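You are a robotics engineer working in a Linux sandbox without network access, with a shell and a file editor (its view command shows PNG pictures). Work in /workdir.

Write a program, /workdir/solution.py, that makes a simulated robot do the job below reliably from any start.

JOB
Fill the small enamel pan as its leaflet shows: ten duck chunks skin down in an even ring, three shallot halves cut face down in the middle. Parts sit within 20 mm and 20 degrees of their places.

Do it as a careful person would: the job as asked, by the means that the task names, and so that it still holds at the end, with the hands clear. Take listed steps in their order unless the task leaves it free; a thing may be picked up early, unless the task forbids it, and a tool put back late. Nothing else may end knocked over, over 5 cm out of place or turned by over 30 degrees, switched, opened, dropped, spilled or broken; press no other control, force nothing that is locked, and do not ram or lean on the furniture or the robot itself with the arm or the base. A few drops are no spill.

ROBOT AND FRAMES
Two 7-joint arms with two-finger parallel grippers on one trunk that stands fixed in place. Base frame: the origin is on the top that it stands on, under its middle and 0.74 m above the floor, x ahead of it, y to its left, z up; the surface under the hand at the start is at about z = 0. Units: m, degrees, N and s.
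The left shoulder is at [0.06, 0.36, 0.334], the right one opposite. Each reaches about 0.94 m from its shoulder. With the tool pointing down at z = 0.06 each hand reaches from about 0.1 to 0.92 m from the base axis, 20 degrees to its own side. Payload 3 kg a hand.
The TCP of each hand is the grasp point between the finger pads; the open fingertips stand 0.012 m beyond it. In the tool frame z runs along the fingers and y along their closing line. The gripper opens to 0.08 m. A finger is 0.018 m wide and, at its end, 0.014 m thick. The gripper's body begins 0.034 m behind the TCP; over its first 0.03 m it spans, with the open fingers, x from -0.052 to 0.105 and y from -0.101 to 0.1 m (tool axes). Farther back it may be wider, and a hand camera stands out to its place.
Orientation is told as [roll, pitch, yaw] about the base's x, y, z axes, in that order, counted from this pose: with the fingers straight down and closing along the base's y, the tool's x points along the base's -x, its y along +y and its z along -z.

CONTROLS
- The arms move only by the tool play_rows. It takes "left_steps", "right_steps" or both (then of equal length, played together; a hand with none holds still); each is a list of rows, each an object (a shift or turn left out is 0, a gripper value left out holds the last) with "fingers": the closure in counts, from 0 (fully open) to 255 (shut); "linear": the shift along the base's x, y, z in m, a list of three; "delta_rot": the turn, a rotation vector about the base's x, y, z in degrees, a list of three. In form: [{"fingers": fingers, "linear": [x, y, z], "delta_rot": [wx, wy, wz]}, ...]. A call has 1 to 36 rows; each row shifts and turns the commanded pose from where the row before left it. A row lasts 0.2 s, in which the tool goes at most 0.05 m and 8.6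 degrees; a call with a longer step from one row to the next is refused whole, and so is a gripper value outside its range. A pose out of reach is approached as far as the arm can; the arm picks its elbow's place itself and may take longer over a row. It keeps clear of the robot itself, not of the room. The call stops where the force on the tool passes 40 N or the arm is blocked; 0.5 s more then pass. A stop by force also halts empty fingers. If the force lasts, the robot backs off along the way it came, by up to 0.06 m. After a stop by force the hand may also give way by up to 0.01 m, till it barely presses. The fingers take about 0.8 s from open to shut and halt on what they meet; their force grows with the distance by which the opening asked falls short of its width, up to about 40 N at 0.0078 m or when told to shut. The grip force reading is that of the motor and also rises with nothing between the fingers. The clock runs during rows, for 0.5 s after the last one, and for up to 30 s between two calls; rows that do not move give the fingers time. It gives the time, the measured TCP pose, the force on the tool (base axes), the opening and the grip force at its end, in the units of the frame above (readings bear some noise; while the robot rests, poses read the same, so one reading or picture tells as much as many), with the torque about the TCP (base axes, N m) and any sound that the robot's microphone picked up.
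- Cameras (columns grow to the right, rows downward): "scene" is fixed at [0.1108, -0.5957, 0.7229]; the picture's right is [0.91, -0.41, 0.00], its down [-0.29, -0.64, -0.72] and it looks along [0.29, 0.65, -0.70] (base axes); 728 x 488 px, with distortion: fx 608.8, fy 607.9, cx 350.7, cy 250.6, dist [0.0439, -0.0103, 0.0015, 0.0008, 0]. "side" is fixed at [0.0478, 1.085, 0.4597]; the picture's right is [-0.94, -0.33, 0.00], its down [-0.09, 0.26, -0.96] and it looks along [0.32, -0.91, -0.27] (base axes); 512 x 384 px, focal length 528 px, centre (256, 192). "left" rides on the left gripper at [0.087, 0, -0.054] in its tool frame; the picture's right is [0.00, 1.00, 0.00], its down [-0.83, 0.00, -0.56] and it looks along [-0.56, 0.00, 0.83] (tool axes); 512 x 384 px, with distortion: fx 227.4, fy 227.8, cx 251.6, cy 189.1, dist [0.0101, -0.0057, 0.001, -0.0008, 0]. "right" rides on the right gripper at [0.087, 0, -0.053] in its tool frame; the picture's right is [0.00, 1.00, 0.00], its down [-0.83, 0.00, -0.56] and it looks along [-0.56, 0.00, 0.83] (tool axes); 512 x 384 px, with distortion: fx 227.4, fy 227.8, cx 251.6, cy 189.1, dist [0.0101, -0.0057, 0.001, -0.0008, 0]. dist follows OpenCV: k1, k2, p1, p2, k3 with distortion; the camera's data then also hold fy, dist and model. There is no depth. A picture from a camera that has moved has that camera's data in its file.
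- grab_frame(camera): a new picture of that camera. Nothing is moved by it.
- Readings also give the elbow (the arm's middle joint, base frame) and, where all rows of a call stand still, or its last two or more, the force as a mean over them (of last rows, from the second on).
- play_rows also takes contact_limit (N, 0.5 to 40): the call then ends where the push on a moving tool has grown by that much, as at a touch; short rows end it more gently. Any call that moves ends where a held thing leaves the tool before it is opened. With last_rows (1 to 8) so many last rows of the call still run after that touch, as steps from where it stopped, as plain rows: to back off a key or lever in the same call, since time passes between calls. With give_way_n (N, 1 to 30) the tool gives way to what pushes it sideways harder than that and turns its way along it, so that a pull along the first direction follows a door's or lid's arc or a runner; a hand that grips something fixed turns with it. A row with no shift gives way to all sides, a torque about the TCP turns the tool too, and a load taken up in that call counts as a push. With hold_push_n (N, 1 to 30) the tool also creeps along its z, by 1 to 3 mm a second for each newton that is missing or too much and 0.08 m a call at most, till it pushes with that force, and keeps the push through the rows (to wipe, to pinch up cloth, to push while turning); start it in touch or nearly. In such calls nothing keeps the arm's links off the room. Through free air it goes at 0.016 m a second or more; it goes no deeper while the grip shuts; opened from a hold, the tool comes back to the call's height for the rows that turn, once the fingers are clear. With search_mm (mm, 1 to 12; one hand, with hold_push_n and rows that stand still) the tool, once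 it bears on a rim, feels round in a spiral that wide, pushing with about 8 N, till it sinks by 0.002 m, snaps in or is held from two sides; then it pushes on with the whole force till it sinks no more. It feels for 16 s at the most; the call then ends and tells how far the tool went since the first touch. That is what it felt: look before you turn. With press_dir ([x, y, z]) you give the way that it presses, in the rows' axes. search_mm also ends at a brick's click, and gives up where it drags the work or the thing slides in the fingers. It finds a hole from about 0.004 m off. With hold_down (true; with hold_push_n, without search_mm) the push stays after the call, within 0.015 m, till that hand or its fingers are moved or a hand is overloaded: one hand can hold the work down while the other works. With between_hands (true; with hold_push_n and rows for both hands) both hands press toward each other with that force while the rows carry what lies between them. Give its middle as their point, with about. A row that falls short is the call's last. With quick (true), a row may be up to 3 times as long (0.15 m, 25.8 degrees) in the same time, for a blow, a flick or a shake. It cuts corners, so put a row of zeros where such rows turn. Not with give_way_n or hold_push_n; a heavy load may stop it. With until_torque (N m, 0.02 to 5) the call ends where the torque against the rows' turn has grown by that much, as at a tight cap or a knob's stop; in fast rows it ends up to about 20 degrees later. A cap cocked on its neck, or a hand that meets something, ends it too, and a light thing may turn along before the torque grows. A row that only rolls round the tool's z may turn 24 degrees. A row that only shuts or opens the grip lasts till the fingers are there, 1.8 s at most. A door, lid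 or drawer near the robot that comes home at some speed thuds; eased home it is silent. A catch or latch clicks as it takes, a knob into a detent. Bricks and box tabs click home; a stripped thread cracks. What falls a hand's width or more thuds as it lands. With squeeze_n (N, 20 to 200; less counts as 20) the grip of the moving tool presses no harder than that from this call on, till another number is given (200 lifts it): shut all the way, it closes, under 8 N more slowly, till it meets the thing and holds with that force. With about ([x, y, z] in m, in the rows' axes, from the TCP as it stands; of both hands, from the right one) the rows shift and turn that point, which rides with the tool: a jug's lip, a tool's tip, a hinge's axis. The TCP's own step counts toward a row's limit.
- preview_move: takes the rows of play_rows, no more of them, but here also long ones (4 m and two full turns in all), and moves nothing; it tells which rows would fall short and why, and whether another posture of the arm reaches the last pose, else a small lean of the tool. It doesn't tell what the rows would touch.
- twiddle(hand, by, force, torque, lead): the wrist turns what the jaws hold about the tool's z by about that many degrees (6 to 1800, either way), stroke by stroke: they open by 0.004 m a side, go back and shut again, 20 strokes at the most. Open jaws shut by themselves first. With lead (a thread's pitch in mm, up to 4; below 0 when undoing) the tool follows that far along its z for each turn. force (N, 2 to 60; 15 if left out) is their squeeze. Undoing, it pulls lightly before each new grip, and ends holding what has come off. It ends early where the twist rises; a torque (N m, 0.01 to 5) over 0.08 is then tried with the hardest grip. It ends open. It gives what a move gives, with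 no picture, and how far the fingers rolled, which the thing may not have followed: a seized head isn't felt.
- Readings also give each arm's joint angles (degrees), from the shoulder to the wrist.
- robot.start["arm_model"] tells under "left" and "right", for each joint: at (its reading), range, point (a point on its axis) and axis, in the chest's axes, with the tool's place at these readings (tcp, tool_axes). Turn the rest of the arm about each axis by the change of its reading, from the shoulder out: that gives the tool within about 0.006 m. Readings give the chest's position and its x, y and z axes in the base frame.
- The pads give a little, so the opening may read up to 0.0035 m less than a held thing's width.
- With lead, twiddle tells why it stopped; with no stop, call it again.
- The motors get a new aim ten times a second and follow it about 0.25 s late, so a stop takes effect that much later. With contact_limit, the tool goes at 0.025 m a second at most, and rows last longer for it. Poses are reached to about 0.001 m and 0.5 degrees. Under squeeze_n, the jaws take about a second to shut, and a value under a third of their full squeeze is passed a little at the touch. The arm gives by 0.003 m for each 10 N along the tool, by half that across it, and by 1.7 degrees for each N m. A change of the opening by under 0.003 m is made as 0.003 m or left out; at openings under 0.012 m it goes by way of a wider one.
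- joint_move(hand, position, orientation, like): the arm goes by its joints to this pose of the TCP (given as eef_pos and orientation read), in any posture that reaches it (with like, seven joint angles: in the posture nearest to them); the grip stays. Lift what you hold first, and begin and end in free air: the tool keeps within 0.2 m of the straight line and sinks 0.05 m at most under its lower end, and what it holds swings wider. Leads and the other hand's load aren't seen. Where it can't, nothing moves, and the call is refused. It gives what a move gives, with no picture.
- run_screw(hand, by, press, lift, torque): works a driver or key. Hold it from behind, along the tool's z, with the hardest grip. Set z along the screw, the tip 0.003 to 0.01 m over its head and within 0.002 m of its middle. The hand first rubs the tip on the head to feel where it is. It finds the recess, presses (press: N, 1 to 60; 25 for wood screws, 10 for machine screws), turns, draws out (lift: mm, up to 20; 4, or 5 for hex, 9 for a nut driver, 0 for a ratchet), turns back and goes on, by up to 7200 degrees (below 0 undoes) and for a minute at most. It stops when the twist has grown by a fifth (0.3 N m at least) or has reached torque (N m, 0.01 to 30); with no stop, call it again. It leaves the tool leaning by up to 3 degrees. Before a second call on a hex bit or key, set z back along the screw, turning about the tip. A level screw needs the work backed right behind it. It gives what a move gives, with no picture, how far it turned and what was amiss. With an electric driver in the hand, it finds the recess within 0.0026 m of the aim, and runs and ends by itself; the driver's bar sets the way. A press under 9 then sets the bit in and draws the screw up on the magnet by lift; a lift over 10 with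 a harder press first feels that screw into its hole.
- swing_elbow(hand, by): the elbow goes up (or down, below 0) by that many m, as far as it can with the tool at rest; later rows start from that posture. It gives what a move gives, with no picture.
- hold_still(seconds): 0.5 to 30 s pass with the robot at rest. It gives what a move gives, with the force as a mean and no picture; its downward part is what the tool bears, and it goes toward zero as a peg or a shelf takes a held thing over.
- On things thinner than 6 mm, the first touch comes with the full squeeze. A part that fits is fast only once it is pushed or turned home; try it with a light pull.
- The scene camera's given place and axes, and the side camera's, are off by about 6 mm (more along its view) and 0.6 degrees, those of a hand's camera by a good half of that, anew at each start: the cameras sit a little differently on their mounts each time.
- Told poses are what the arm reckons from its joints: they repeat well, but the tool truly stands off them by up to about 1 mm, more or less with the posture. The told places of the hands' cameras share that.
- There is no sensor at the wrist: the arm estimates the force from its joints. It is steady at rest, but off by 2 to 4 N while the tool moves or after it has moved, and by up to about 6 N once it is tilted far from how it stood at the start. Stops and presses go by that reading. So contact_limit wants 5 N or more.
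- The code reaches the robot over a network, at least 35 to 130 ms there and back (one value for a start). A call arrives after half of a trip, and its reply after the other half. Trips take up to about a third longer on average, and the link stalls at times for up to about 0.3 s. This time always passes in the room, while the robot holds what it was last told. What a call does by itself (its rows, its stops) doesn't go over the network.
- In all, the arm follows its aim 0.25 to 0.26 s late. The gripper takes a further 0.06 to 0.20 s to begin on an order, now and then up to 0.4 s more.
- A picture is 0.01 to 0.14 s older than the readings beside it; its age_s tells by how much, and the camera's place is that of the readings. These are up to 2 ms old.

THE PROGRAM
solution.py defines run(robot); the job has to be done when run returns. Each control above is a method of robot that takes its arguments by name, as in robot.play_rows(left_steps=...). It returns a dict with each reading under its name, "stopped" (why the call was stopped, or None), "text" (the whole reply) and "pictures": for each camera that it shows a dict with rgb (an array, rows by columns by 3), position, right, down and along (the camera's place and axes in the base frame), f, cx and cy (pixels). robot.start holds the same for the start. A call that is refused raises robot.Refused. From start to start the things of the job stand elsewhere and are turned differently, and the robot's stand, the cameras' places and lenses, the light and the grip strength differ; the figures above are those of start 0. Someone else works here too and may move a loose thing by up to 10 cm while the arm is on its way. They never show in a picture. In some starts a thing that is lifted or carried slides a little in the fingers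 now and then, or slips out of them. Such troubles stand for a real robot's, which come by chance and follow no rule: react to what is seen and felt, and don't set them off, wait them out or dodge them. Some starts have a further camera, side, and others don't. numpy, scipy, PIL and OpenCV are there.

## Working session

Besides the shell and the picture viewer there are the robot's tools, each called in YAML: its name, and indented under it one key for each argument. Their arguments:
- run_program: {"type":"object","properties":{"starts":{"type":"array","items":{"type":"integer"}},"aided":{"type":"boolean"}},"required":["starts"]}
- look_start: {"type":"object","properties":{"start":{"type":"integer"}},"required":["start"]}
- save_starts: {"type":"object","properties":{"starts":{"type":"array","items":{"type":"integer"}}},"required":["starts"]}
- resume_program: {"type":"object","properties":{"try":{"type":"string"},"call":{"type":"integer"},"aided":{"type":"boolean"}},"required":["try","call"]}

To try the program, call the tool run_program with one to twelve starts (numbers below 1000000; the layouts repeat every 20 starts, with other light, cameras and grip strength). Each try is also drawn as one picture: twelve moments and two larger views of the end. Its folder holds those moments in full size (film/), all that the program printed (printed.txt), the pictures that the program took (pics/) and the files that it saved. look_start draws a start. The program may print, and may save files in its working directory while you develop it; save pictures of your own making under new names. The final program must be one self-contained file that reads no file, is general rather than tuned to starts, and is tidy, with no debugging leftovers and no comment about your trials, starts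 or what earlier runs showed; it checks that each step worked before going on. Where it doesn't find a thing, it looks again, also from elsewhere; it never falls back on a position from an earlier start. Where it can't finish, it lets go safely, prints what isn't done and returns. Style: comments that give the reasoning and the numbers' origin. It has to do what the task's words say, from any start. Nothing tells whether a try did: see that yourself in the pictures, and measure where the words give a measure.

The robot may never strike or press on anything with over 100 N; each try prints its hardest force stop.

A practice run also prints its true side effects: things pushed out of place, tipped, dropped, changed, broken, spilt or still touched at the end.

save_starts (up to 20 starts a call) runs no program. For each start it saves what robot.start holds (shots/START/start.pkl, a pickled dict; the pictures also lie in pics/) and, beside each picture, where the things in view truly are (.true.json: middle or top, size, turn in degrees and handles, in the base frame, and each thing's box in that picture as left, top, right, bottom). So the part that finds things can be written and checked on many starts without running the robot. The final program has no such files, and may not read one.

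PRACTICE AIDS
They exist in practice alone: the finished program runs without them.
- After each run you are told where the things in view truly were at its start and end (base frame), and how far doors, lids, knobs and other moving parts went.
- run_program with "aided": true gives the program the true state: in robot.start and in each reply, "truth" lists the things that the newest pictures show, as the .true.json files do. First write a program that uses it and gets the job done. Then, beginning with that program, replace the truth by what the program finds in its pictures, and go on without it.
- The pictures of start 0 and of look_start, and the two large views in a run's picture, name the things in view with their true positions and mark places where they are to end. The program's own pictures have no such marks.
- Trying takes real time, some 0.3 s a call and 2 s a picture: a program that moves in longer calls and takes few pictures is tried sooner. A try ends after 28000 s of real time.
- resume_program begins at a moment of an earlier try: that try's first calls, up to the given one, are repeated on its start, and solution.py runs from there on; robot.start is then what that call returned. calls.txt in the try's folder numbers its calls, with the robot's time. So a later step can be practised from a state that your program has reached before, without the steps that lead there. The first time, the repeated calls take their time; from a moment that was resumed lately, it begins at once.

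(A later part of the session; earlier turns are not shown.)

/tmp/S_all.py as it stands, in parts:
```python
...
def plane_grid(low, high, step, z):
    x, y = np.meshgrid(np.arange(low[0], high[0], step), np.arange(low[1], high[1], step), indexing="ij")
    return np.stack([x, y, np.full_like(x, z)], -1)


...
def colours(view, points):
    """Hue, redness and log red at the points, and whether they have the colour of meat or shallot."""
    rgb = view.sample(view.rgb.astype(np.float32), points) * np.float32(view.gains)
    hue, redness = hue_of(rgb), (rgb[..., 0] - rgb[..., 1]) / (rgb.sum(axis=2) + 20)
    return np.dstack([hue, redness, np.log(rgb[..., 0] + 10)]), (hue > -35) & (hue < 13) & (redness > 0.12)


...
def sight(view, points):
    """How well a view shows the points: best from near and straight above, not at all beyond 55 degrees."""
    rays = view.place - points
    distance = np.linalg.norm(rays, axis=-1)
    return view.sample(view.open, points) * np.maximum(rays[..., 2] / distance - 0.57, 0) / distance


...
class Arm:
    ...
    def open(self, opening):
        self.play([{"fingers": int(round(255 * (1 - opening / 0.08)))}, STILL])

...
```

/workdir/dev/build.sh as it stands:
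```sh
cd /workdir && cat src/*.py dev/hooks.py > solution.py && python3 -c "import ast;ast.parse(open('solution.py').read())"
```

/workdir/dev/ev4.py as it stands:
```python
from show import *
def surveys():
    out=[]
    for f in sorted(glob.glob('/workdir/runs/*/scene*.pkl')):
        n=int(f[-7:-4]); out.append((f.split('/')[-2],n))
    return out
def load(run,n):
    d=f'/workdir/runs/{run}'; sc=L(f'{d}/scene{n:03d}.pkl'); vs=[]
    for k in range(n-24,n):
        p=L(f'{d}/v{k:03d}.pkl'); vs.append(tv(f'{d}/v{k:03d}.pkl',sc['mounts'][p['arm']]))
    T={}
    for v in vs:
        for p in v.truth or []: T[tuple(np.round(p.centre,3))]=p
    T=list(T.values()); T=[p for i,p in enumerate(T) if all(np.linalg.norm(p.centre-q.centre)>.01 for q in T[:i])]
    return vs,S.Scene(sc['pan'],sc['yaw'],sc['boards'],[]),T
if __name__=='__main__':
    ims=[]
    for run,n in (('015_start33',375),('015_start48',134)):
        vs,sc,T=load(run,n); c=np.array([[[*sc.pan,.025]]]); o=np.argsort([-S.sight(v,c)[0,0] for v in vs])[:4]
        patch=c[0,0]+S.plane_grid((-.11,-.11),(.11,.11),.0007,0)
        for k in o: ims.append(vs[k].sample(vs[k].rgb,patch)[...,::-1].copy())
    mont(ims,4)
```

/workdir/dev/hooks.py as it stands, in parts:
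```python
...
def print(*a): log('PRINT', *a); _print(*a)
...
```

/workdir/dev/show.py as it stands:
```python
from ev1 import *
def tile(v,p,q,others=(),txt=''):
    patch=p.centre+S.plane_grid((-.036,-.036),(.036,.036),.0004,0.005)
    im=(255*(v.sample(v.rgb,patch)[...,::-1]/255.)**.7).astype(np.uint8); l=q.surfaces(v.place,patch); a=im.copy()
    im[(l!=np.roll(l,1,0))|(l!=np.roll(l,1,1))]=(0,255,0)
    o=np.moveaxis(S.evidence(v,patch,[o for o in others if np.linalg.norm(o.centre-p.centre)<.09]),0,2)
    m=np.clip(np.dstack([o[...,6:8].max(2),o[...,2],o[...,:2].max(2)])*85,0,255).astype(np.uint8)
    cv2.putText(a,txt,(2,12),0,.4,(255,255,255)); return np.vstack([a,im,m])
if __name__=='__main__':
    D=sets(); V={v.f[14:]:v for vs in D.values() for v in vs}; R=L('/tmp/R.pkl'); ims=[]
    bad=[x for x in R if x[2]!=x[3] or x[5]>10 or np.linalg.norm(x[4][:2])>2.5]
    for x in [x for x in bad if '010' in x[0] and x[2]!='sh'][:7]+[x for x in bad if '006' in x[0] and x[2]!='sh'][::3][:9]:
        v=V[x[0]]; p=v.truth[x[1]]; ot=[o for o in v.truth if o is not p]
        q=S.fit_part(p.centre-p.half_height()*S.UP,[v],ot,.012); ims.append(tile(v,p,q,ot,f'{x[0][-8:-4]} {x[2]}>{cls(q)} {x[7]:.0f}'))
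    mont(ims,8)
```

```bash
cd /workdir && sh dev/build.sh; sh dev/sum.sh runs/019_start* | grep -v unreachable\ \\[ | grep -v "practice drop" | sed 's/SURVEY \(v[0-9]*\) \[[^]]*\] \[[^]]*\] \[[^]]*\]/SURVEY \1/' | cut -c1-200
```

```text
== runs/019_start52: 31 plans, 3 unreachable, lowest elbow elbow 0.40
[74|192] SURVEY v24 2.0000 13 {'shallot': 3, 'chunk': 10}  min m 2.0 []
[125|209] PRINT DROP shallot [402, -136, 97, 16, 0] 7
[194|315] SURVEY v49 2.0000 13 {'shallot': 3, 'chunk': 10}  min m 1.7 []
[299|367] PLAN v55 left shallot tip0 pan1 cost 0.31 open 0.045 [446, -327, 18, -75, -24] [3, 10, 37] -> [336, -33, 27, -223, -12] [3, 19, 90] [0.03 0.  ] elbow 0.48
[438|458] PRINT DROP chunk [434, 128, 102, -78, 0] 20
[509|579] SURVEY v88 2.0000 13 {'chunk': 9}  min m 2.1 []
[611|643] PRINT DROP chunk [368, 31, 110, 146, 0] 11
[681|772] SURVEY v115 2.0000 13 {'chunk': 9}  min m 1.5 ['[0, 3, -5] 27']
[785|827]   lower 0.0047 [1.3, 2.3, 3.0] 0.0222 touch [50, 29, -2, 131, 2, 20, -24]
[1091|1023] PRINT DROP chunk [385, 145, 92, 50, 0] 2
[1161|1102] SURVEY v162 2.0000 13 {'chunk': 5}  min m 1.4 ['[0, 4, -5] 27']
[1254|1145]    SOUND heard thud
[1254|1145] PRINT DROP chunk [392, 163, 115, -100, 33] 26
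[1325|1252] SURVEY v190 2.0000 13 {'chunk': 4}  min m 1.5 ['[0, 3, -5] 27']
[1420|1299] PRINT DROP chunk [353, 116, 90, 27, 0] 4
[1490|1406] SURVEY v217 2.0000 13 {'chunk': 4}  min m 1.5 ['[0, 3, -5] 27']
[1617|1468] PRINT DROP chunk [283, 131, 87, 134, 0] 3
[1688|1544] SURVEY v247 2.0000 13 {'chunk': 3}  min m 1.3 ['[0, 4, -5] 27']
[1837|1624] PLAN v255 left chunk tip0 pan0 cost 2.31 open 0.038 [318, 85, 22, -96, 4] [1, 10, 70] -> [364, 126, 33, -100, 4] [10, 28, 104] [0.   0.01] elbow 0.59
[1841|1626]   see v255 OK chunk [2, -3, 0] [0, 0, 10] m2.5 ERR [2, 1, -5] 30
[1864|1637]   see v256 OK chunk [1, 7, 0] [0, 0, 0] m3.3 ERR [1, 1, 0] 1
[1968|1726] SURVEY v284 2.0000 13 {}  min m 1.6 []
== runs/019_start54: 29 plans, 1 unreachable, lowest elbow elbow 0.38
[75|191] SURVEY v24 0.0000 13 {'shallot': 3, 'chunk': 10}  min m 1.9 []
[161|224] PRINT DROP shallot [405, -127, 87, 60, 0] 2
[234|353] SURVEY v52 0.0000 13 {'shallot': 2, 'chunk': 10}  min m 1.8 []
[306|383] PLAN v55 left shallot tip0 pan1 cost 2.08 open 0.040 [489, -197, 16, 15, -8] [-1, 1, 33] -> [348, 121, 23, -45, 0] [4, 13, 100] [0.   0.06] elbow 0.53
[324|391]    SOUND heard thud
[324|391] PRINT DROP shallot [418, -38, 147, -15, 0] 13
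[397|538] SURVEY v80 0.0000 13 {'shallot': 1, 'chunk': 10}  min m 2.0 []
[679|691] PRINT DROP chunk [373, -61, 92, 26, 0] 5
[751|792] SURVEY v120 0.0000 13 {'chunk': 8}  min m 2.1 []
[882|850] PRINT DROP chunk [328, 66, 109, -31, 0] 13
[955|943] SURVEY v150 0.0000 13 {'chunk': 7}  min m 1.8 []
[1158|1051]   see v160 OK chunk [-5, 0, 0] [0, 0, 0] m2.5 ERR [-4, 0, 0] 2
[1250|1103] PLAN v166 left chunk tip1 pan0 cost 0.98 open 0.045 [293, 318, 28, -178, -24] [3, 5, 71] -> [423, 271, 30, 60, 40] [5, 9, 33] [0.29 0.  ] elbow 0.60
[1254|1105]   see v166 OK chunk [-4, -2, 0] [0, 0, -10] m2.4 ERR [-4, -2, 0] 10
[1491|1250] PLAN v181 right chunk tip1 pan0 cost 0.93 open 0.045 [257, 264, 28, 10, -12] [4, 16, 67] -> [340, -129, 30, -40, 52] [5, 8, 20] [0.24 0.  ] elbow 0.55
[1630|1395] SURVEY v210 0.0000 13 {}  min m 1.5 []
== runs/019_start55: 36 plans, 5 unreachable, lowest elbow elbow 0.42
[75|183] SURVEY v24 -0.5000 13 {'shallot': 3, 'chunk': 10}  min m 1.9 []
[126|202] PRINT DROP shallot [419, -116, 94, 15, 0] 4
[200|305] SURVEY v49 -0.5000 13 {'shallot': 3, 'chunk': 10}  min m 1.4 []
[254|327] PRINT DROP shallot [392, -114, 96, -150, 0] 8
[330|410] SURVEY v74 -0.5000 13 {'shallot': 3, 'chunk': 10}  min m 2.0 []
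[437|465] PLAN v80 right shallot tip0 pan1 cost 0.26 open 0.040 [473, -294, 16, 15, 4] [2, 5, 24] -> [388, -3, 21, 164, 2] [4, 11, 98] [0. 0.] elbow 0.57
[501|507] PRINT Looking again: the fingers closed to 0.000 m on a chunk.
[576|614] SURVEY v108 -0.5000 13 {'chunk': 10}  min m 2.2 []
[672|659] PRINT DROP chunk [321, -61, 113, -217, 0] 10
[749|774] SURVEY v135 -0.5000 13 {'chunk': 10}  min m 1.6 ['[0, 2, 3] 93']
[795|801] PLAN v135 right chunk tip1 pan0 cost 0.99 open 0.045 [323, -225, 28, 166, -20] [4, 19, 92] -> [409, -205, 30, 60, 44] [4, 2, 18] [0.01 0.  ] elbow 0.49
[857|830] PRINT DROP chunk [407, 55, 112, 144, 0] 13
[932|912] SURVEY v162 -0.5000 13 {'chunk': 9}  min m 1.8 ['[0, 2, 3] 96']
[1022|956] PRINT DROP chunk [294, -24, 112, -72, 0] 8
[1096|1030] SURVEY v189 -0.5000 13 {'chunk': 9}  min m 1.5 ['[-2, -2, 1] 112', '[0, 1, 3] 94']
[1175|1077] PRINT DROP chunk [435, 206, 118, -80, 52] 32
[1251|1160] SURVEY v214 -0.5000 13 {'chunk': 9}  min m 1.6 ['[-2, -2, 1] 113', '[0, 1, 3] 96']
[1384|1226] PRINT DROP chunk [423, 69, 99, 223, 0] 6
[1461|1305] SURVEY v244 -0.5000 13 {'chunk': 8}  min m 1.7 ['[-2, -2, 1] 113', '[0, 2, 3] 96']
[1702|1442]   see v257 OK chunk [1, 1, 0] [0, 0, 0] m3.1 ERR [-1, -1, 1] 113
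[1726|1453]   lower 0.0041 [1.2, 2.1, 1.7] 0.0222 touch [29, 50, 34, 102, 1, 53, -124]
[1852|1520] PLAN v267 left chunk tip0 pan0 cost 1.55 open 0.045 [398, -132, 32, -76, 0] [4, 21, 77] -> [392, -182, 32, -80, 0] [10, 35, 62] [0. 0.] elbow 0.52
[1856|1522]   see v267 NONE chunk [3, -8, 0] [0, 0, 0] m0.4 ERR [3, -7, 3] 96
[1856|1522] PRINT Looking again: a chunk is no longer where it was.
[1927|1602] SURVEY v292 -0.5000 13 {'chunk': 3}  min m 1.5 ['[0, 1, 3] 94']
[1963|1614] PLAN v292 right chunk tip0 pan0 cost 1.55 open 0.040 [238, 233, 31, 100, 0] [6, 30, 79] -> [280, 224, 31, 100, 0] [6, 30, 103] [0. 0.] elbow 0.53
[2152|1718] PLAN v304 right chunk tip0 pan0 cost 1.57 open 0.045 [398, -132, 32, 108, 0] [4, 22, 78] -> [434, -182, 32, 120, 0] [10, 16, 46] [0. 0.] elbow 0.55
[2155|1720]   see v304 OK chunk [1, -5, 0] [0, 0, 80] m3.0 ERR [1, -4, 3] 73
[2164|1726]   see v305 OK chunk [0, 1, 0] [0, 0, 2] m3.0 ERR [1, -3, 3] 74
[2182|1737]   lower 0.0104 [1.1, -0.4, 1.1] 0.0224 touch [56, 18, 0, 152, 3, 10, -55]
[2182|1737] PRINT Looking again: a chunk could not be set down as planned.
[2189|1743]   lower 0.0132 [2.5, 0.4, 0.0] 0.0224 touch [40, 16, -5, 153, 8, 11, -73]
[2261|1825] SURVEY v331 -0.5000 13 {'chunk': 1}  min m 1.6 ['[-1, 1, 4] 71']
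[2301|1840] PLAN v331 right chunk tip0 pan1 cost 0.38 open 0.038 [400, -132, 32, 102, 12] [4, 17, 74] -> [295, -26, 29, 108, 6] [5, 16, 93] [0.   0.39] elbow 0.57
[2305|1841]   see v331 OK chunk [1, -3, 0] [0, 0, -4] m3.0 ERR [0, -2, 4] 70
[2328|1855]   lower 0.0071 [3.2, 0.8, 1.2] 0.0224 touch [49, 19, 4, 149, -22, 17, -33]
[2332|1858]   see v333 OK chunk [1, -7, 2] [86, 26, -1] m2.0 ERR [0, -2, 0] 113
[2340|1864] PLAN v334 right chunk tip1 pan0 cost 1.24 open 0.031 [296, -32, 30, 106, -12] [1, 10, 78] -> [427, 187, 33, 140, 52] [8, 6, 55] [0.59 0.  ] elbow 0.60
[2344|1865]   see v334 OK chunk [0, -1, 0] [0, 0, 2] m2.0 ERR [0, -3, 0] 114
[2367|1879]   lower 0.0051 [0.6, 2.4, -1.1] 0.0224 touch [94, 62, -35, 85, -20, 61, -56]
[2371|1881]   see v335 OK chunk [-7, 5, 0] [0, 0, -4] m3.6 ERR [-1, 0, 0] 3
[2479|1967] SURVEY v363 -0.5000 13 {}  min m 1.4 []
== runs/019_start59: 24 plans, 2 unreachable, lowest elbow elbow 0.41
[75|200] SURVEY v24 1.5000 13 {'shallot': 3, 'chunk': 10}  min m 2.8 []
[160|233] PRINT DROP shallot [352, -153, 90, 30, 0] 5
[232|359] SURVEY v52 1.5000 13 {'shallot': 2, 'chunk': 10}  min m 2.1 []
[284|379] PRINT DROP shallot [293, -15, 106, -103, 0] 14
[358|514] SURVEY v77 1.5000 13 {'shallot': 1, 'chunk': 10}  min m 2.1 []
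[774|773] PRINT DROP chunk [215, 226, 115, 20, 48] 22
[849|857] SURVEY v125 1.5000 13 {'chunk': 6}  min m 1.9 []
[1378|1207] SURVEY v177 1.5000 13 {}  min m 1.5 []
== runs/019_start60: 26 plans, 2 unreachable, lowest elbow elbow 0.42
[76|195] SURVEY v24 2.0000 13 {'shallot': 3, 'chunk': 10}  min m 2.5 []
[402|383] PRINT DROP chunk [389, -216, 101, 132, 0] 12
[477|526] SURVEY v68 2.0000 13 {'chunk': 8}  min m 2.3 []
[611|606]    STOP left stopped in row 19 (left hand): the held thing left the tool; the commanded pose is now the measured one [253, -239, 97, -114, 0] [-0.5, -0.4, -1.4] 0.0096
[611|606] PRINT Looking again: the left hand did not arrive (stopped in row 19 (left hand): the held thing left the tool; the commanded pose is now the measured one).
[684|717] SURVEY v98 2.0000 13 {'chunk': 7}  min m 2.1 []
[945|868] PRINT DROP chunk [346, 125, 100, 100, 0] 8
[1019|966] SURVEY v135 2.0000 13 {'chunk': 5}  min m 2.2 []
[1386|1165] PRINT DROP chunk [423, 27, 112, 110, 4] 17
[1459|1260] SURVEY v180 2.0000 13 {}  min m 2.0 []
== runs/019_start61: 33 plans, 1 unreachable, lowest elbow elbow 0.43
[74|195] SURVEY v24 0.5000 13 {'shallot': 3, 'chunk': 10}  min m 2.0 []
[191|244] PRINT DROP shallot [407, -235, 92, 75, 0] 8
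[262|370] SURVEY v55 0.5000 11 {'shallot': 3, 'chunk': 10}  min m 1.7 ['[-2, 1, 3] 46 KIND', '[-2, 1, 3] 46 KIND']
[262|370] SURVEY v55 0.5000 11 {'shallot': 3, 'chunk': 10} m [1.7, 3.1, 3.0, 2.9, 2.9, 2.7, 2.5, 2.4, 2.3, 2.1, 1.9] ['[0, -1, 0] 0', '[0, 0, 0] 1', '[0, -1, 0] 1', '[0, -1, 0] 3', '[0, 0, 0
[359|496] SURVEY v79 0.5000 11 {'shallot': 3, 'chunk': 10}  min m 1.8 ['[-1, -1, 3] 2 KIND', '[-1, 0, 3] 62 KIND']
[359|496] SURVEY v79 0.5000 11 {'shallot': 3, 'chunk': 10} m [1.8, 3.1, 3.0, 3.0, 2.7, 2.6, 2.5, 2.5, 2.3, 2.1, 2.1] ['[0, -1, 0] 0', '[0, -1, 0] 1', '[0, 0, 0] 1', '[0, -1, 0] 1', '[-1, -1,
[411|515] PRINT DROP shallot [412, -249, 90, 60, 0] 5
[481|615] SURVEY v104 0.5000 12 {'shallot': 2, 'chunk': 10}  min m 1.8 ['[0, 0, 3] 46 KIND']
[481|615] SURVEY v104 0.5000 12 {'shallot': 2, 'chunk': 10} m [1.9, 1.8, 3.1, 3.0, 3.0, 2.9, 2.6, 2.6, 2.5, 2.3, 2.0, 2.0] ['[0, 0, 0] 0', '[-1, 0, 0] 0', '[0, 0, 0] 1', '[0, -1, 0] 1', '[0,
[579|747] SURVEY v128 0.5000 11 {'shallot': 3, 'chunk': 10}  min m 1.6 ['[-2, 1, 3] 46 KIND', '[-2, 1, 3] 46 KIND']
[579|747] SURVEY v128 0.5000 11 {'shallot': 3, 'chunk': 10} m [1.6, 3.1, 3.1, 3.0, 3.0, 2.7, 2.5, 2.4, 2.3, 2.1, 2.0] ['[-1, 0, 0] 0', '[0, 0, 0] 2', '[0, 0, 0] 1', '[0, -1, 0] 1', '[0, 0, 0
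[707|807] PRINT DROP chunk [413, -202, 87, -226, 0] 3
[781|900] SURVEY v158 0.5000 11 {'shallot': 2, 'chunk': 10}  min m 2.0 ['[0, 1, 3] 44 KIND', '[0, 0, 3] 62 KIND']
[781|900] SURVEY v158 0.5000 11 {'shallot': 2, 'chunk': 10} m [2.0, 3.2, 3.1, 2.9, 2.9, 2.8, 2.6, 2.5, 2.3, 2.2, 2.1] ['[-1, 1, 0] 0', '[-1, -1, 0] 0', '[0, -1, 0] 1', '[0, 0, 0] 1', '[0, -1
[878|994] SURVEY v182 0.5000 11 {'shallot': 2, 'chunk': 10}  min m 1.9 ['[0, 0, 3] 90 KIND']
[878|994] SURVEY v182 0.5000 11 {'shallot': 2, 'chunk': 10} m [1.9, 3.2, 3.0, 3.0, 3.0, 2.7, 2.7, 2.6, 2.3, 2.2, 2.0] ['[-1, 0, 0] 0', '[-1, -1, 0] 2', '[0, 0, 0] 1', '[0, -1, 0] 1', '[0, 0,
[955|1026]   see v185 OK chunk [0, 6, 0] [0, 0, 34] m1.5 ERR [0, 6, 3] 56 KIND
[964|1032]   see v186 OK chunk [-3, 0, 0] [0, 0, -30] m1.5 ERR [-3, 6, 3] 86 KIND
[1027|1063] PRINT DROP chunk [375, -151, 97, -210, 0] 4
[1100|1150] SURVEY v214 0.5000 10 {'shallot': 3, 'chunk': 9}  min m 2.1 ['[-1, 0, 3] 46 KIND', '[-2, 1, 3] 34 KIND']
[1100|1150] SURVEY v214 0.5000 10 {'shallot': 3, 'chunk': 9} m [3.3, 3.0, 3.0, 2.6, 2.5, 2.4, 2.3, 2.2, 2.1, 2.1] ['[0, -1, 0] 0', '[0, 0, 0] 1', '[0, -1, 0] 3', '[0, -1, 0] 0', '[-1, 0, 0] 
[1197|1264] SURVEY v238 0.5000 11 {'shallot': 2, 'chunk': 9}  min m 2.0 ['[0, 1, 3] 44 KIND', '[0, 0, 3] 42 KIND']
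[1197|1264] SURVEY v238 0.5000 11 {'shallot': 2, 'chunk': 9} m [2.0, 3.3, 3.1, 2.9, 2.7, 2.6, 2.5, 2.3, 2.2, 2.1, 2.0] ['[-1, 0, 0] 0', '[0, -1, 0] 0', '[0, 0, 0] 1', '[0, 0, 0] 1', '[-1, -1
[1254|1283]   lower 0.0041 [1.5, 0.0, -0.4] 0.0221 touch [46, 23, -4, 145, 7, 12, 0]
[1280|1296]    STOP left stopped in row 4 (left hand): the held thing left the tool; the commanded pose is now the measured one [248, -225, 85, -188, -20] [1.1, -1.5, -1.2] 0.0000
[1280|1296] PRINT DROP chunk [248, -225, 85, -188, -20] 24
[1353|1393] SURVEY v266 0.5000 13 {'chunk': 8}  min m 1.7 []
[1414|1424]   lower 0.0045 [-0.6, 1.6, 0.6] 0.0286 touch [12, 25, -1, 141, 61, 54, 17]
[1441|1437] PRINT DROP chunk [405, -98, 105, 34, 0] 8
[1510|1511] SURVEY v293 0.5000 13 {'chunk': 8}  min m 1.7 []
[1567|1534] PRINT DROP chunk [430, 196, 103, -117, 0] 17
[1638|1612] SURVEY v318 0.5000 13 {'chunk': 8}  min m 1.5 []
[1818|1701]   lower 0.0044 [-0.5, 0.3, 2.0] 0.0221 touch [44, 30, 2, 128, -2, 22, -61]
[2197|1913] PLAN v353 left chunk tip0 pan0 cost 2.19 open 0.045 [407, -125, 22, -58, -8] [1, 8, 62] -> [406, -182, 32, -60, -8] [9, 19, 77] [0. 0.] elbow 0.54
[2201|1915]   see v353 OK chunk [1, -2, 0] [0, 0, 2] m0.5 ERR [1, -3, 0] 4
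[2326|2017] SURVEY v382 0.5000 13 {}  min m 1.2 []
```

```bash
cd /workdir/dev && cat > ev11.py <<'E'
from ev4 import *
import multiprocessing as mp
def feats(a):
    run,n=a; vs,sc,T=load(run,n); out=[]
    for p in T:
        pts=p.centre*[1,1,0]+S.plane_grid((-.012,-.012),(.0121,.0121),.002,0.025); g=np.exp(-np.sum((pts-p.centre)[...,:2]**2,2)/2/.005**2)
        W=[];F=[]
        for v in vs:
            s=S.sight(v,pts)
            if s.max()<=0: continue
            lk,fl=S.colours(v,pts); W.append((s*fl*g).ravel()); F.append(lk.reshape(-1,3))
        W=np.concatenate(W);F=np.vstack(F); o=np.argsort(F[:,0]); c=np.cumsum(W[o])/W.sum()
        out.append((p.kind[0],*(W@F/W.sum()),*[F[o[np.searchsorted(c,q)],0] for q in (.25,.5)]))
    return run,n,out
if __name__=='__main__':
    A=[(r,n) for r,n in surveys() if r>='015' and (n==24 or 'start61' in r or n==max(m for q,m in surveys() if q==r))]
    with mp.Pool(2) as P: R=P.map(feats,A)
    pickle.dump(R,open('/tmp/kinds.pkl','wb'))
    for run,n,o in R:
        c=np.array([x[1:] for x in o if x[0]=='c']); s=np.array([x[1:] for x in o if x[0]=='s'])
        print(run,n,f'chunk hue {c[:,0].min():.1f}..{np.median(c[:,0]):.1f}..{c[:,0].max():.1f} sh',s[:,0].round(1),f'red {np.median(c[:,1]):.2f}',s[:,1].round(2),f'| med {c[:,4].min():.1f}..{np.median(c[:,4]):.1f}',s[:,4].round(1))
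E
python3 ev11.py
```

```text
015_start30 24 chunk hue 1.9..4.6..6.6 sh [-10.1  -9.4 -10.3] red 0.23 [0.21 0.2  0.19] | med 1.4..4.1 [-10.7  -9.9 -10.8]
015_start30 109 chunk hue 0.1..4.8..7.4 sh [-10.   -9.3  -8.9] red 0.22 [0.2  0.18 0.18] | med -0.6..4.3 [-10.6 -10.   -9.5]
015_start33 24 chunk hue 0.9..3.9..6.7 sh [-14.1 -13.  -13.7] red 0.24 [0.19 0.19 0.19] | med 0.3..3.4 [-14.1 -13.4 -14.1]
015_start33 502 chunk hue 0.5..3.6..7.1 sh [-10.4 -10.7 -10.8] red 0.25 [0.21 0.2  0.2 ] | med 0.1..3.4 [-11.  -11.4 -11.4]
015_start38 24 chunk hue -5.2..-0.5..2.8 sh [-19.8 -20.3 -20. ] red 0.22 [0.2  0.19 0.18] | med -5.9..-0.7 [-20.1 -20.4 -20.5]
015_start48 24 chunk hue -1.8..2.3..4.7 sh [-17.3 -16.8 -15.7] red 0.24 [0.2 0.2 0.2] | med -2.7..1.8 [-17.4 -16.9 -16.6]
015_start48 158 chunk hue -3.3..0.3..4.0 sh [-15.  -15.6 -15.6] red 0.23 [0.21 0.19 0.19] | med -3.7..0.0 [-15.7 -16.1 -16.3]
016_start22 24 chunk hue 2.2..4.0..6.9 sh [-12.7 -11.8 -11.7] red 0.24 [0.2  0.19 0.19] | med 1.7..3.6 [-13.1 -12.2 -12.9]
016_start22 109 chunk hue 1.1..4.1..7.5 sh [-10.9 -10.3 -10.3] red 0.24 [0.2  0.19 0.18] | med 0.5..3.5 [-11.4 -10.8 -10.9]
016_start33 24 chunk hue 1.0..4.0..6.7 sh [-13.9 -13.  -13.7] red 0.24 [0.19 0.19 0.19] | med 0.4..3.6 [-14.1 -13.2 -14. ]
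016_start33 132 chunk hue 0.9..3.6..7.0 sh [-10.3 -10.9 -10.8] red 0.23 [0.21 0.19 0.19] | med 0.6..3.3 [-11.  -11.6 -11.5]
016_start37 24 chunk hue -0.0..1.6..4.6 sh [-16.4 -15.5 -13.4] red 0.22 [0.19 0.18 0.2 ] | med -1.1..0.4 [-16.6 -15.5 -14.4]
016_start37 134 chunk hue -1.4..1.1..4.3 sh [-15.3 -14.7 -14.9] red 0.22 [0.19 0.18 0.17] | med -2.3..0.1 [-15.9 -15.1 -15.3]
016_start38 24 chunk hue -4.8..-0.1..3.1 sh [-19.2 -20.1 -20. ] red 0.22 [0.2  0.19 0.18] | med -5.6..-0.3 [-19.4 -20.6 -20.4]
016_start38 132 chunk hue -5.5..-1.9..2.3 sh [-18.2 -19.1 -18. ] red 0.23 [0.19 0.18 0.19] | med -5.8..-2.1 [-19.2 -20.4 -19.2]
017_start43 24 chunk hue 1.4..4.0..7.8 sh [-13.4 -12.5 -13. ] red 0.22 [0.2  0.19 0.19] | med 0.5..3.4 [-14.  -13.  -13.2]
017_start43 107 chunk hue 1.7..3.6..7.7 sh [-10.9 -10.4 -10.1] red 0.22 [0.2  0.19 0.18] | med 1.3..3.1 [-11.4 -10.9 -10.4]
017_start45 24 chunk hue 4.0..5.3..8.2 sh [-9.2 -8.4 -8.6] red 0.22 [0.19 0.18 0.18] | med 3.6..4.8 [-9.7 -8.8 -8.8]
017_start45 132 chunk hue 2.9..5.1..8.8 sh [-8.1 -7.4 -6.8] red 0.21 [0.19 0.18 0.18] | med 2.4..4.5 [-8.9 -7.9 -7.3]
017_start46 24 chunk hue -1.2..2.2..3.7 sh [-13.3 -13.9 -13.6] red 0.22 [0.21 0.2  0.2 ] | med -1.5..1.7 [-13.2 -13.8 -13.7]
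017_start46 132 chunk hue -0.9..3.2..5.5 sh [-12.7 -13.7 -13.2] red 0.24 [0.21 0.19 0.18] | med -1.7..2.5 [-13.  -14.1 -13.8]
017_start47 24 chunk hue 1.7..4.4..8.0 sh [-12.3 -11.3 -11.6] red 0.22 [0.2  0.19 0.19] | med 1.2..3.9 [-12.7 -11.5 -11.7]
017_start47 132 chunk hue 0.6..4.2..7.6 sh [-9.2 -9.1 -8.8] red 0.23 [0.2  0.18 0.18] | med -0.1..3.8 [-9.9 -9.6 -9.4]
017_start49 24 chunk hue 2.4..5.2..8.3 sh [-12.  -10.3 -11. ] red 0.22 [0.18 0.18 0.17] | med 1.6..4.9 [-12.5 -10.7 -11.3]
017_start49 134 chunk hue 1.6..5.0..8.4 sh [-9.4 -8.6 -7.8] red 0.22 [0.19 0.18 0.18] | med 0.7..4.5 [-10.4  -9.4  -8.5]
017_start57 24 chunk hue -3.1..-0.7..2.0 sh [-19.5 -20.3 -16.9] red 0.22 [0.19 0.18 0.2 ] | med -3.7..-1.1 [-19.4 -20.5 -18.3]
017_start57 355 chunk hue -2.1..-0.7..2.4 sh [-17.2 -17.7 -16.6] red 0.21 [0.19 0.18 0.2 ] | med -2.6..-1.0 [-17.7 -18.4 -18.2]
018_start44 24 chunk hue -1.5..2.5..4.8 sh [-15.6 -15.7 -11.8] red 0.24 [0.21 0.2  0.21] | med -2.1..1.9 [-15.8 -15.7 -13.2]
018_start44 107 chunk hue -2.3..0.8..4.2 sh [-14.2 -14.2 -14. ] red 0.25 [0.21 0.2  0.2 ] | med -2.8..0.5 [-14.9 -14.9 -14.7]
018_start56 24 chunk hue 0.5..4.5..7.5 sh [-15.3 -12.9 -10.5] red 0.25 [0.19 0.2  0.21] | med -0.4..4.4 [-15.4 -13.1 -11.5]
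018_start56 157 chunk hue 1.0..4.6..8.3 sh [-10.8  -9.6  -9.9] red 0.26 [0.21 0.21 0.2 ] | med -0.2..3.7 [-11.3 -10.  -10.5]
018_start57 24 chunk hue -2.9..-0.6..2.3 sh [-19.4 -20.  -17.2] red 0.22 [0.19 0.18 0.2 ] | med -3.6..-1.1 [-19.3 -20.1 -18.6]
018_start57 187 chunk hue -4.3..-0.4..3.0 sh [-17.8 -18.1 -18.2] red 0.22 [0.2  0.18 0.18] | med -4.5..-1.0 [-18.1 -18.6 -18.5]
018_start68 24 chunk hue 3.0..4.9..7.5 sh [-11.6 -11.2 -10.5] red 0.23 [0.2  0.19 0.2 ] | med 2.5..4.4 [-12.1 -11.5 -11.2]
018_start68 109 chunk hue 1.2..4.1..8.3 sh [-10.2  -9.7  -9.6] red 0.22 [0.19 0.18 0.18] | med 0.9..3.7 [-10.6 -10.1 -10. ]
018_start77 24 chunk hue 0.1..3.4..5.7 sh [-13.8 -13.8 -11.1] red 0.23 [0.2  0.19 0.21] | med -0.6..2.8 [-14.1 -14.1 -13. ]
018_start77 184 chunk hue -1.4..2.3..5.7 sh [-13.2 -12.8 -12.8] red 0.23 [0.19 0.18 0.18] | med -1.9..1.9 [-13.8 -13.3 -13.3]
019_start52 24 chunk hue 2.0..4.9..8.3 sh [-13.3 -11.5 -11.4] red 0.22 [0.18 0.17 0.17] | med 1.4..4.5 [-13.5 -11.8 -13. ]
019_start52 284 chunk hue 1.4..4.7..7.7 sh [-10.7  -9.5  -9.6] red 0.23 [0.19 0.18 0.18] | med 0.2..4.0 [-11.6 -10.2 -10.2]
019_start54 24 chunk hue -1.6..4.1..8.1 sh [-15.8 -13.1 -13.1] red 0.23 [0.2  0.2  0.21] | med -1.8..3.5 [-15.5 -13.1 -13.7]
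019_start54 210 chunk hue 1.9..3.6..8.2 sh [-9.6 -9.3 -9.9] red 0.24 [0.22 0.21 0.2 ] | med 1.5..3.3 [-10.3  -9.8 -10.7]
019_start55 24 chunk hue 1.4..4.5..8.3 sh [-13.4 -11.6 -12. ] red 0.22 [0.18 0.18 0.18] | med 0.7..4.1 [-13.9 -12.  -13.5]
019_start55 363 chunk hue 2.5..4.5..8.0 sh [-10.2 -10.   -9.1] red 0.23 [0.2  0.18 0.18] | med 1.9..3.7 [-11.1 -10.7  -9.7]
019_start59 24 chunk hue 0.9..4.4..7.1 sh [-14.8 -13.6 -14.5] red 0.23 [0.18 0.18 0.17] | med 0.4..4.0 [-15.  -13.8 -14.6]
019_start59 177 chunk hue 0.6..4.0..7.0 sh [-11.  -11.1 -10.7] red 0.24 [0.2  0.19 0.19] | med 0.2..3.6 [-11.4 -11.6 -11.1]
019_start60 24 chunk hue -0.5..3.3..4.9 sh [-10.8 -12.2  -9.8] red 0.22 [0.18 0.18 0.16] | med -1.1..3.1 [-10.9 -12.4  -9.9]
019_start60 180 chunk hue -2.1..2.2..4.5 sh [-13.3 -12.7 -12.7] red 0.23 [0.21 0.2  0.19] | med -2.5..2.0 [-14.  -13.3 -13.3]
019_start61 24 chunk hue 3.0..7.1..10.0 sh [-7.6 -5.2 -6.6] red 0.23 [0.19 0.19 0.19] | med 2.2..6.9 [-8.5 -5.9 -7.4]
019_start61 55 chunk hue 3.1..7.0..10.8 sh [-3.  -2.3 -5.8] red 0.23 [0.19 0.19 0.18] | med 2.7..6.8 [-4.  -2.9 -6.4]
019_start61 79 chunk hue 3.0..7.5..10.2 sh [-3.2 -1.8 -7. ] red 0.22 [0.2  0.18 0.19] | med 2.3..7.4 [-4.2 -2.5 -7.8]
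019_start61 104 chunk hue 3.1..7.2..10.1 sh [-3.5 -2.3 -6.4] red 0.23 [0.2  0.18 0.19] | med 2.2..7.0 [-4.5 -2.9 -7. ]
019_start61 128 chunk hue 3.2..7.0..10.7 sh [-3.  -2.3 -5.9] red 0.23 [0.19 0.18 0.18] | med 2.8..6.7 [-3.9 -2.9 -6.4]
019_start61 158 chunk hue 3.0..7.4..10.2 sh [-3.4 -2.  -2.4] red 0.22 [0.2  0.18 0.18] | med 2.3..7.3 [-4.4 -2.6 -2.9]
019_start61 182 chunk hue 3.0..7.2..10.0 sh [-3.8 -2.5 -2.8] red 0.23 [0.2  0.19 0.18] | med 2.1..7.0 [-4.8 -3.  -3.3]
019_start61 214 chunk hue 3.1..7.1..10.7 sh [-3.3 -2.3 -2.6] red 0.23 [0.2  0.19 0.18] | med 1.8..6.7 [-4.2 -2.9 -3. ]
019_start61 238 chunk hue 2.9..7.5..10.3 sh [-3.4 -2.  -2.6] red 0.23 [0.2  0.18 0.18] | med 2.3..7.4 [-4.4 -2.7 -3.1]
019_start61 266 chunk hue 3.0..7.2..10.0 sh [-3.8 -2.6 -3. ] red 0.23 [0.2  0.19 0.18] | med 2.3..6.9 [-4.8 -3.2 -3.5]
019_start61 293 chunk hue 3.1..6.6..10.7 sh [-3.3 -2.4 -2.6] red 0.23 [0.2  0.19 0.18] | med 2.7..6.1 [-4.3 -3.1 -2.9]
019_start61 318 chunk hue 3.2..7.2..10.2 sh [-3.5 -2.1 -2.6] red 0.23 [0.2  0.18 0.18] | med 2.4..6.8 [-4.5 -2.8 -3.1]
019_start61 382 chunk hue 2.9..6.9..10.0 sh [-4.3 -3.1 -3.5] red 0.24 [0.2  0.19 0.18] | med 1.8..6.4 [-5.3 -3.8 -4.1]
```

```bash
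cd /workdir; ls; wc -l src/*.py; cat src/a_head.py src/b_view.py
```

```text
dev
pics
runs
shots
solution.py
src
start0
   40 src/a_head.py
   81 src/b_view.py
  128 src/c_pan.py
  102 src/d_room.py
  205 src/e_part.py
  202 src/f_arm.py
  133 src/g_scene.py
  139 src/h_plan.py
  168 src/i_job.py
 1198 total
"""Fill the enamel pan as its leaflet shows: three shallot halves, then ten duck chunks."""
import contextlib
import itertools
from dataclasses import dataclass

import cv2
import numpy as np
from scipy import fft, ndimage
from scipy.optimize import least_squares
from scipy.spatial import ConvexHull
from scipy.spatial.transform import Rotation

UP = np.array([0.0, 0.0, 1.0])
TOOL_DOWN = np.diag([-1.0, 1.0, -1.0])


def turn(rotvec):
    return Rotation.from_rotvec(rotvec).as_matrix()


def turn_z(degrees):
    c, s = np.cos(np.radians(degrees)), np.sin(np.radians(degrees))
    return np.array([[c, -s, 0], [s, c, 0], [0, 0, 1.0]])


def turn_y(degrees):
    c, s = np.cos(np.radians(degrees)), np.sin(np.radians(degrees))
    return np.array([[c, 0, s], [0, 1.0, 0], [-s, 0, c]])


def heading(degrees):
    return turn_z(degrees)[:, 0]


def bearing(v):
    return np.degrees(np.arctan2(v[1], v[0]))


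def wrap(degrees, period=360):
    return (degrees + period / 2) % period - period / 2


class View:
    """One picture of a hand camera, with the geometry to go between pixels and the base frame."""

    def __init__(self, picture, opening, mount, gains):
        self.rgb, self.gains = np.ascontiguousarray(picture["rgb"]), gains
        self.told_place = np.array(picture["position"], float)
        self.told_axes = np.column_stack([picture[k] for k in ("right", "down", "along")])
        self.focal = np.array([picture["f"], picture.get("fy", picture["f"])])
        self.middle = np.array([picture["cx"], picture["cy"]])
        self.dist = np.array(picture.get("dist", np.zeros(5)), float)
        self.remount(mount)
        self.open = self.unblocked(opening)

    def remount(self, mount):
        """mount: the camera's true shift (m) and turn (rad) from its told pose, in its own axes."""
        self.place = self.told_place + self.told_axes @ mount[:3]
        self.axes = self.told_axes @ turn(mount[3:])

    def pixels(self, local):
        depth = np.maximum(local[..., 2], 1e-3)
        x, y = np.clip(local[..., 0] / depth, -2, 2), np.clip(local[..., 1] / depth, -2, 2)
        k1, k2, p1, p2, _ = self.dist
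        r2 = np.minimum(x * x + y * y, 2.5)
        gain = 1 + k1 * r2 + k2 * r2 * r2
        bent = np.stack([x * gain + 2 * p1 * x * y + p2 * (r2 + 2 * x * x),
                         y * gain + p1 * (r2 + 2 * y * y) + 2 * p2 * x * y], -1)
        return bent * self.focal + self.middle

    def project(self, points):
        return self.pixels((points - self.place) @ self.axes)

    def matrix(self):
        return np.array([[self.focal[0], 0, self.middle[0]], [0, self.focal[1], self.middle[1]], [0, 0, 1]])

    def local_rays(self, pixels):
        flat = cv2.undistortPoints(np.asarray(pixels, float).reshape(-1, 1, 2), self.matrix(), self.dist)[:, 0]
        rays = np.column_stack([flat, np.ones(len(flat))])
        return rays / np.linalg.norm(rays, axis=1, keepdims=True)

    def on_plane(self, pixels, z):
        rays = self.local_rays(pixels) @ self.axes.T
        return self.place + rays * ((z - self.place[2]) / np.minimum(rays[:, 2:], -1e-3))

    def unblocked(self, opening):
        """1 where the camera sees past palm, fingers and what they hold, with room for the mount's error."""
        mask = np.ones(self.rgb.shape[:2], np.uint8)
        camera = np.array([0.087, 0, -0.054])
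        axes = np.array([[0, 1, 0], [-0.829, 0, -0.559], [-0.559, 0, 0.829]]).T
        solids = [box_skin((-0.02, -0.1, -0.06), (0.02, 0.1, -0.034), 1)]
        for side, ends in itertools.product((1, -1), ((0.012, -0.004), (-0.004, -0.022), (-0.022, -0.034))):
            solids.append((np.vstack([finger_section(z) for z in ends]) + (0, opening / 2, 0)) * (1, side, 1))
        if opening < 0.035:
            solids.append(box_skin((-0.018, -0.016, -0.008), (0.018, 0.016, 0.024), 1))
        for points in solids:
            padded = (points[:, None] + box_skin([-0.004] * 3, [0.004] * 3, 1)).reshape(-1, 3)
            cv2.fillConvexPoly(mask, cv2.convexHull(self.pixels((padded - camera) @ axes).astype(np.int32)), 0)
        return mask

    def sample(self, image, points):
        """The image's values at a grid of base points (rows, columns, 3); 0 outside the picture."""
        where = self.project(points).astype(np.float32)
        return cv2.remap(image, where, None, cv2.INTER_LINEAR)


def finger_section(z):
    """Points round a shut finger at the tool's z. It is 14.5 mm thick at the pad and slants out above it."""
    inner, outer, half = (np.interp(z, (-0.022, -0.004), ends) for ends in ((0.009, 1e-6), (0.026, 0.0145), (0.0105, 0.009)))
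    return np.array([(x, y, z) for x in np.linspace(-half, half, 4) for y in np.linspace(inner, outer, 3)])


def box_skin(low, high, step):
    counts = np.ceil(np.subtract(high, low) / step).astype(int) + 1
    points = np.array(list(itertools.product(*map(np.linspace, low, high, counts))))
    return points[np.any(np.isclose(points, low) | np.isclose(points, high), axis=1)]


def plane_grid(low, high, step, z):
    x, y = np.meshgrid(np.arange(low[0], high[0], step), np.arange(low[1], high[1], step), indexing="ij")
    return np.stack([x, y, np.full_like(x, z)], -1)
```

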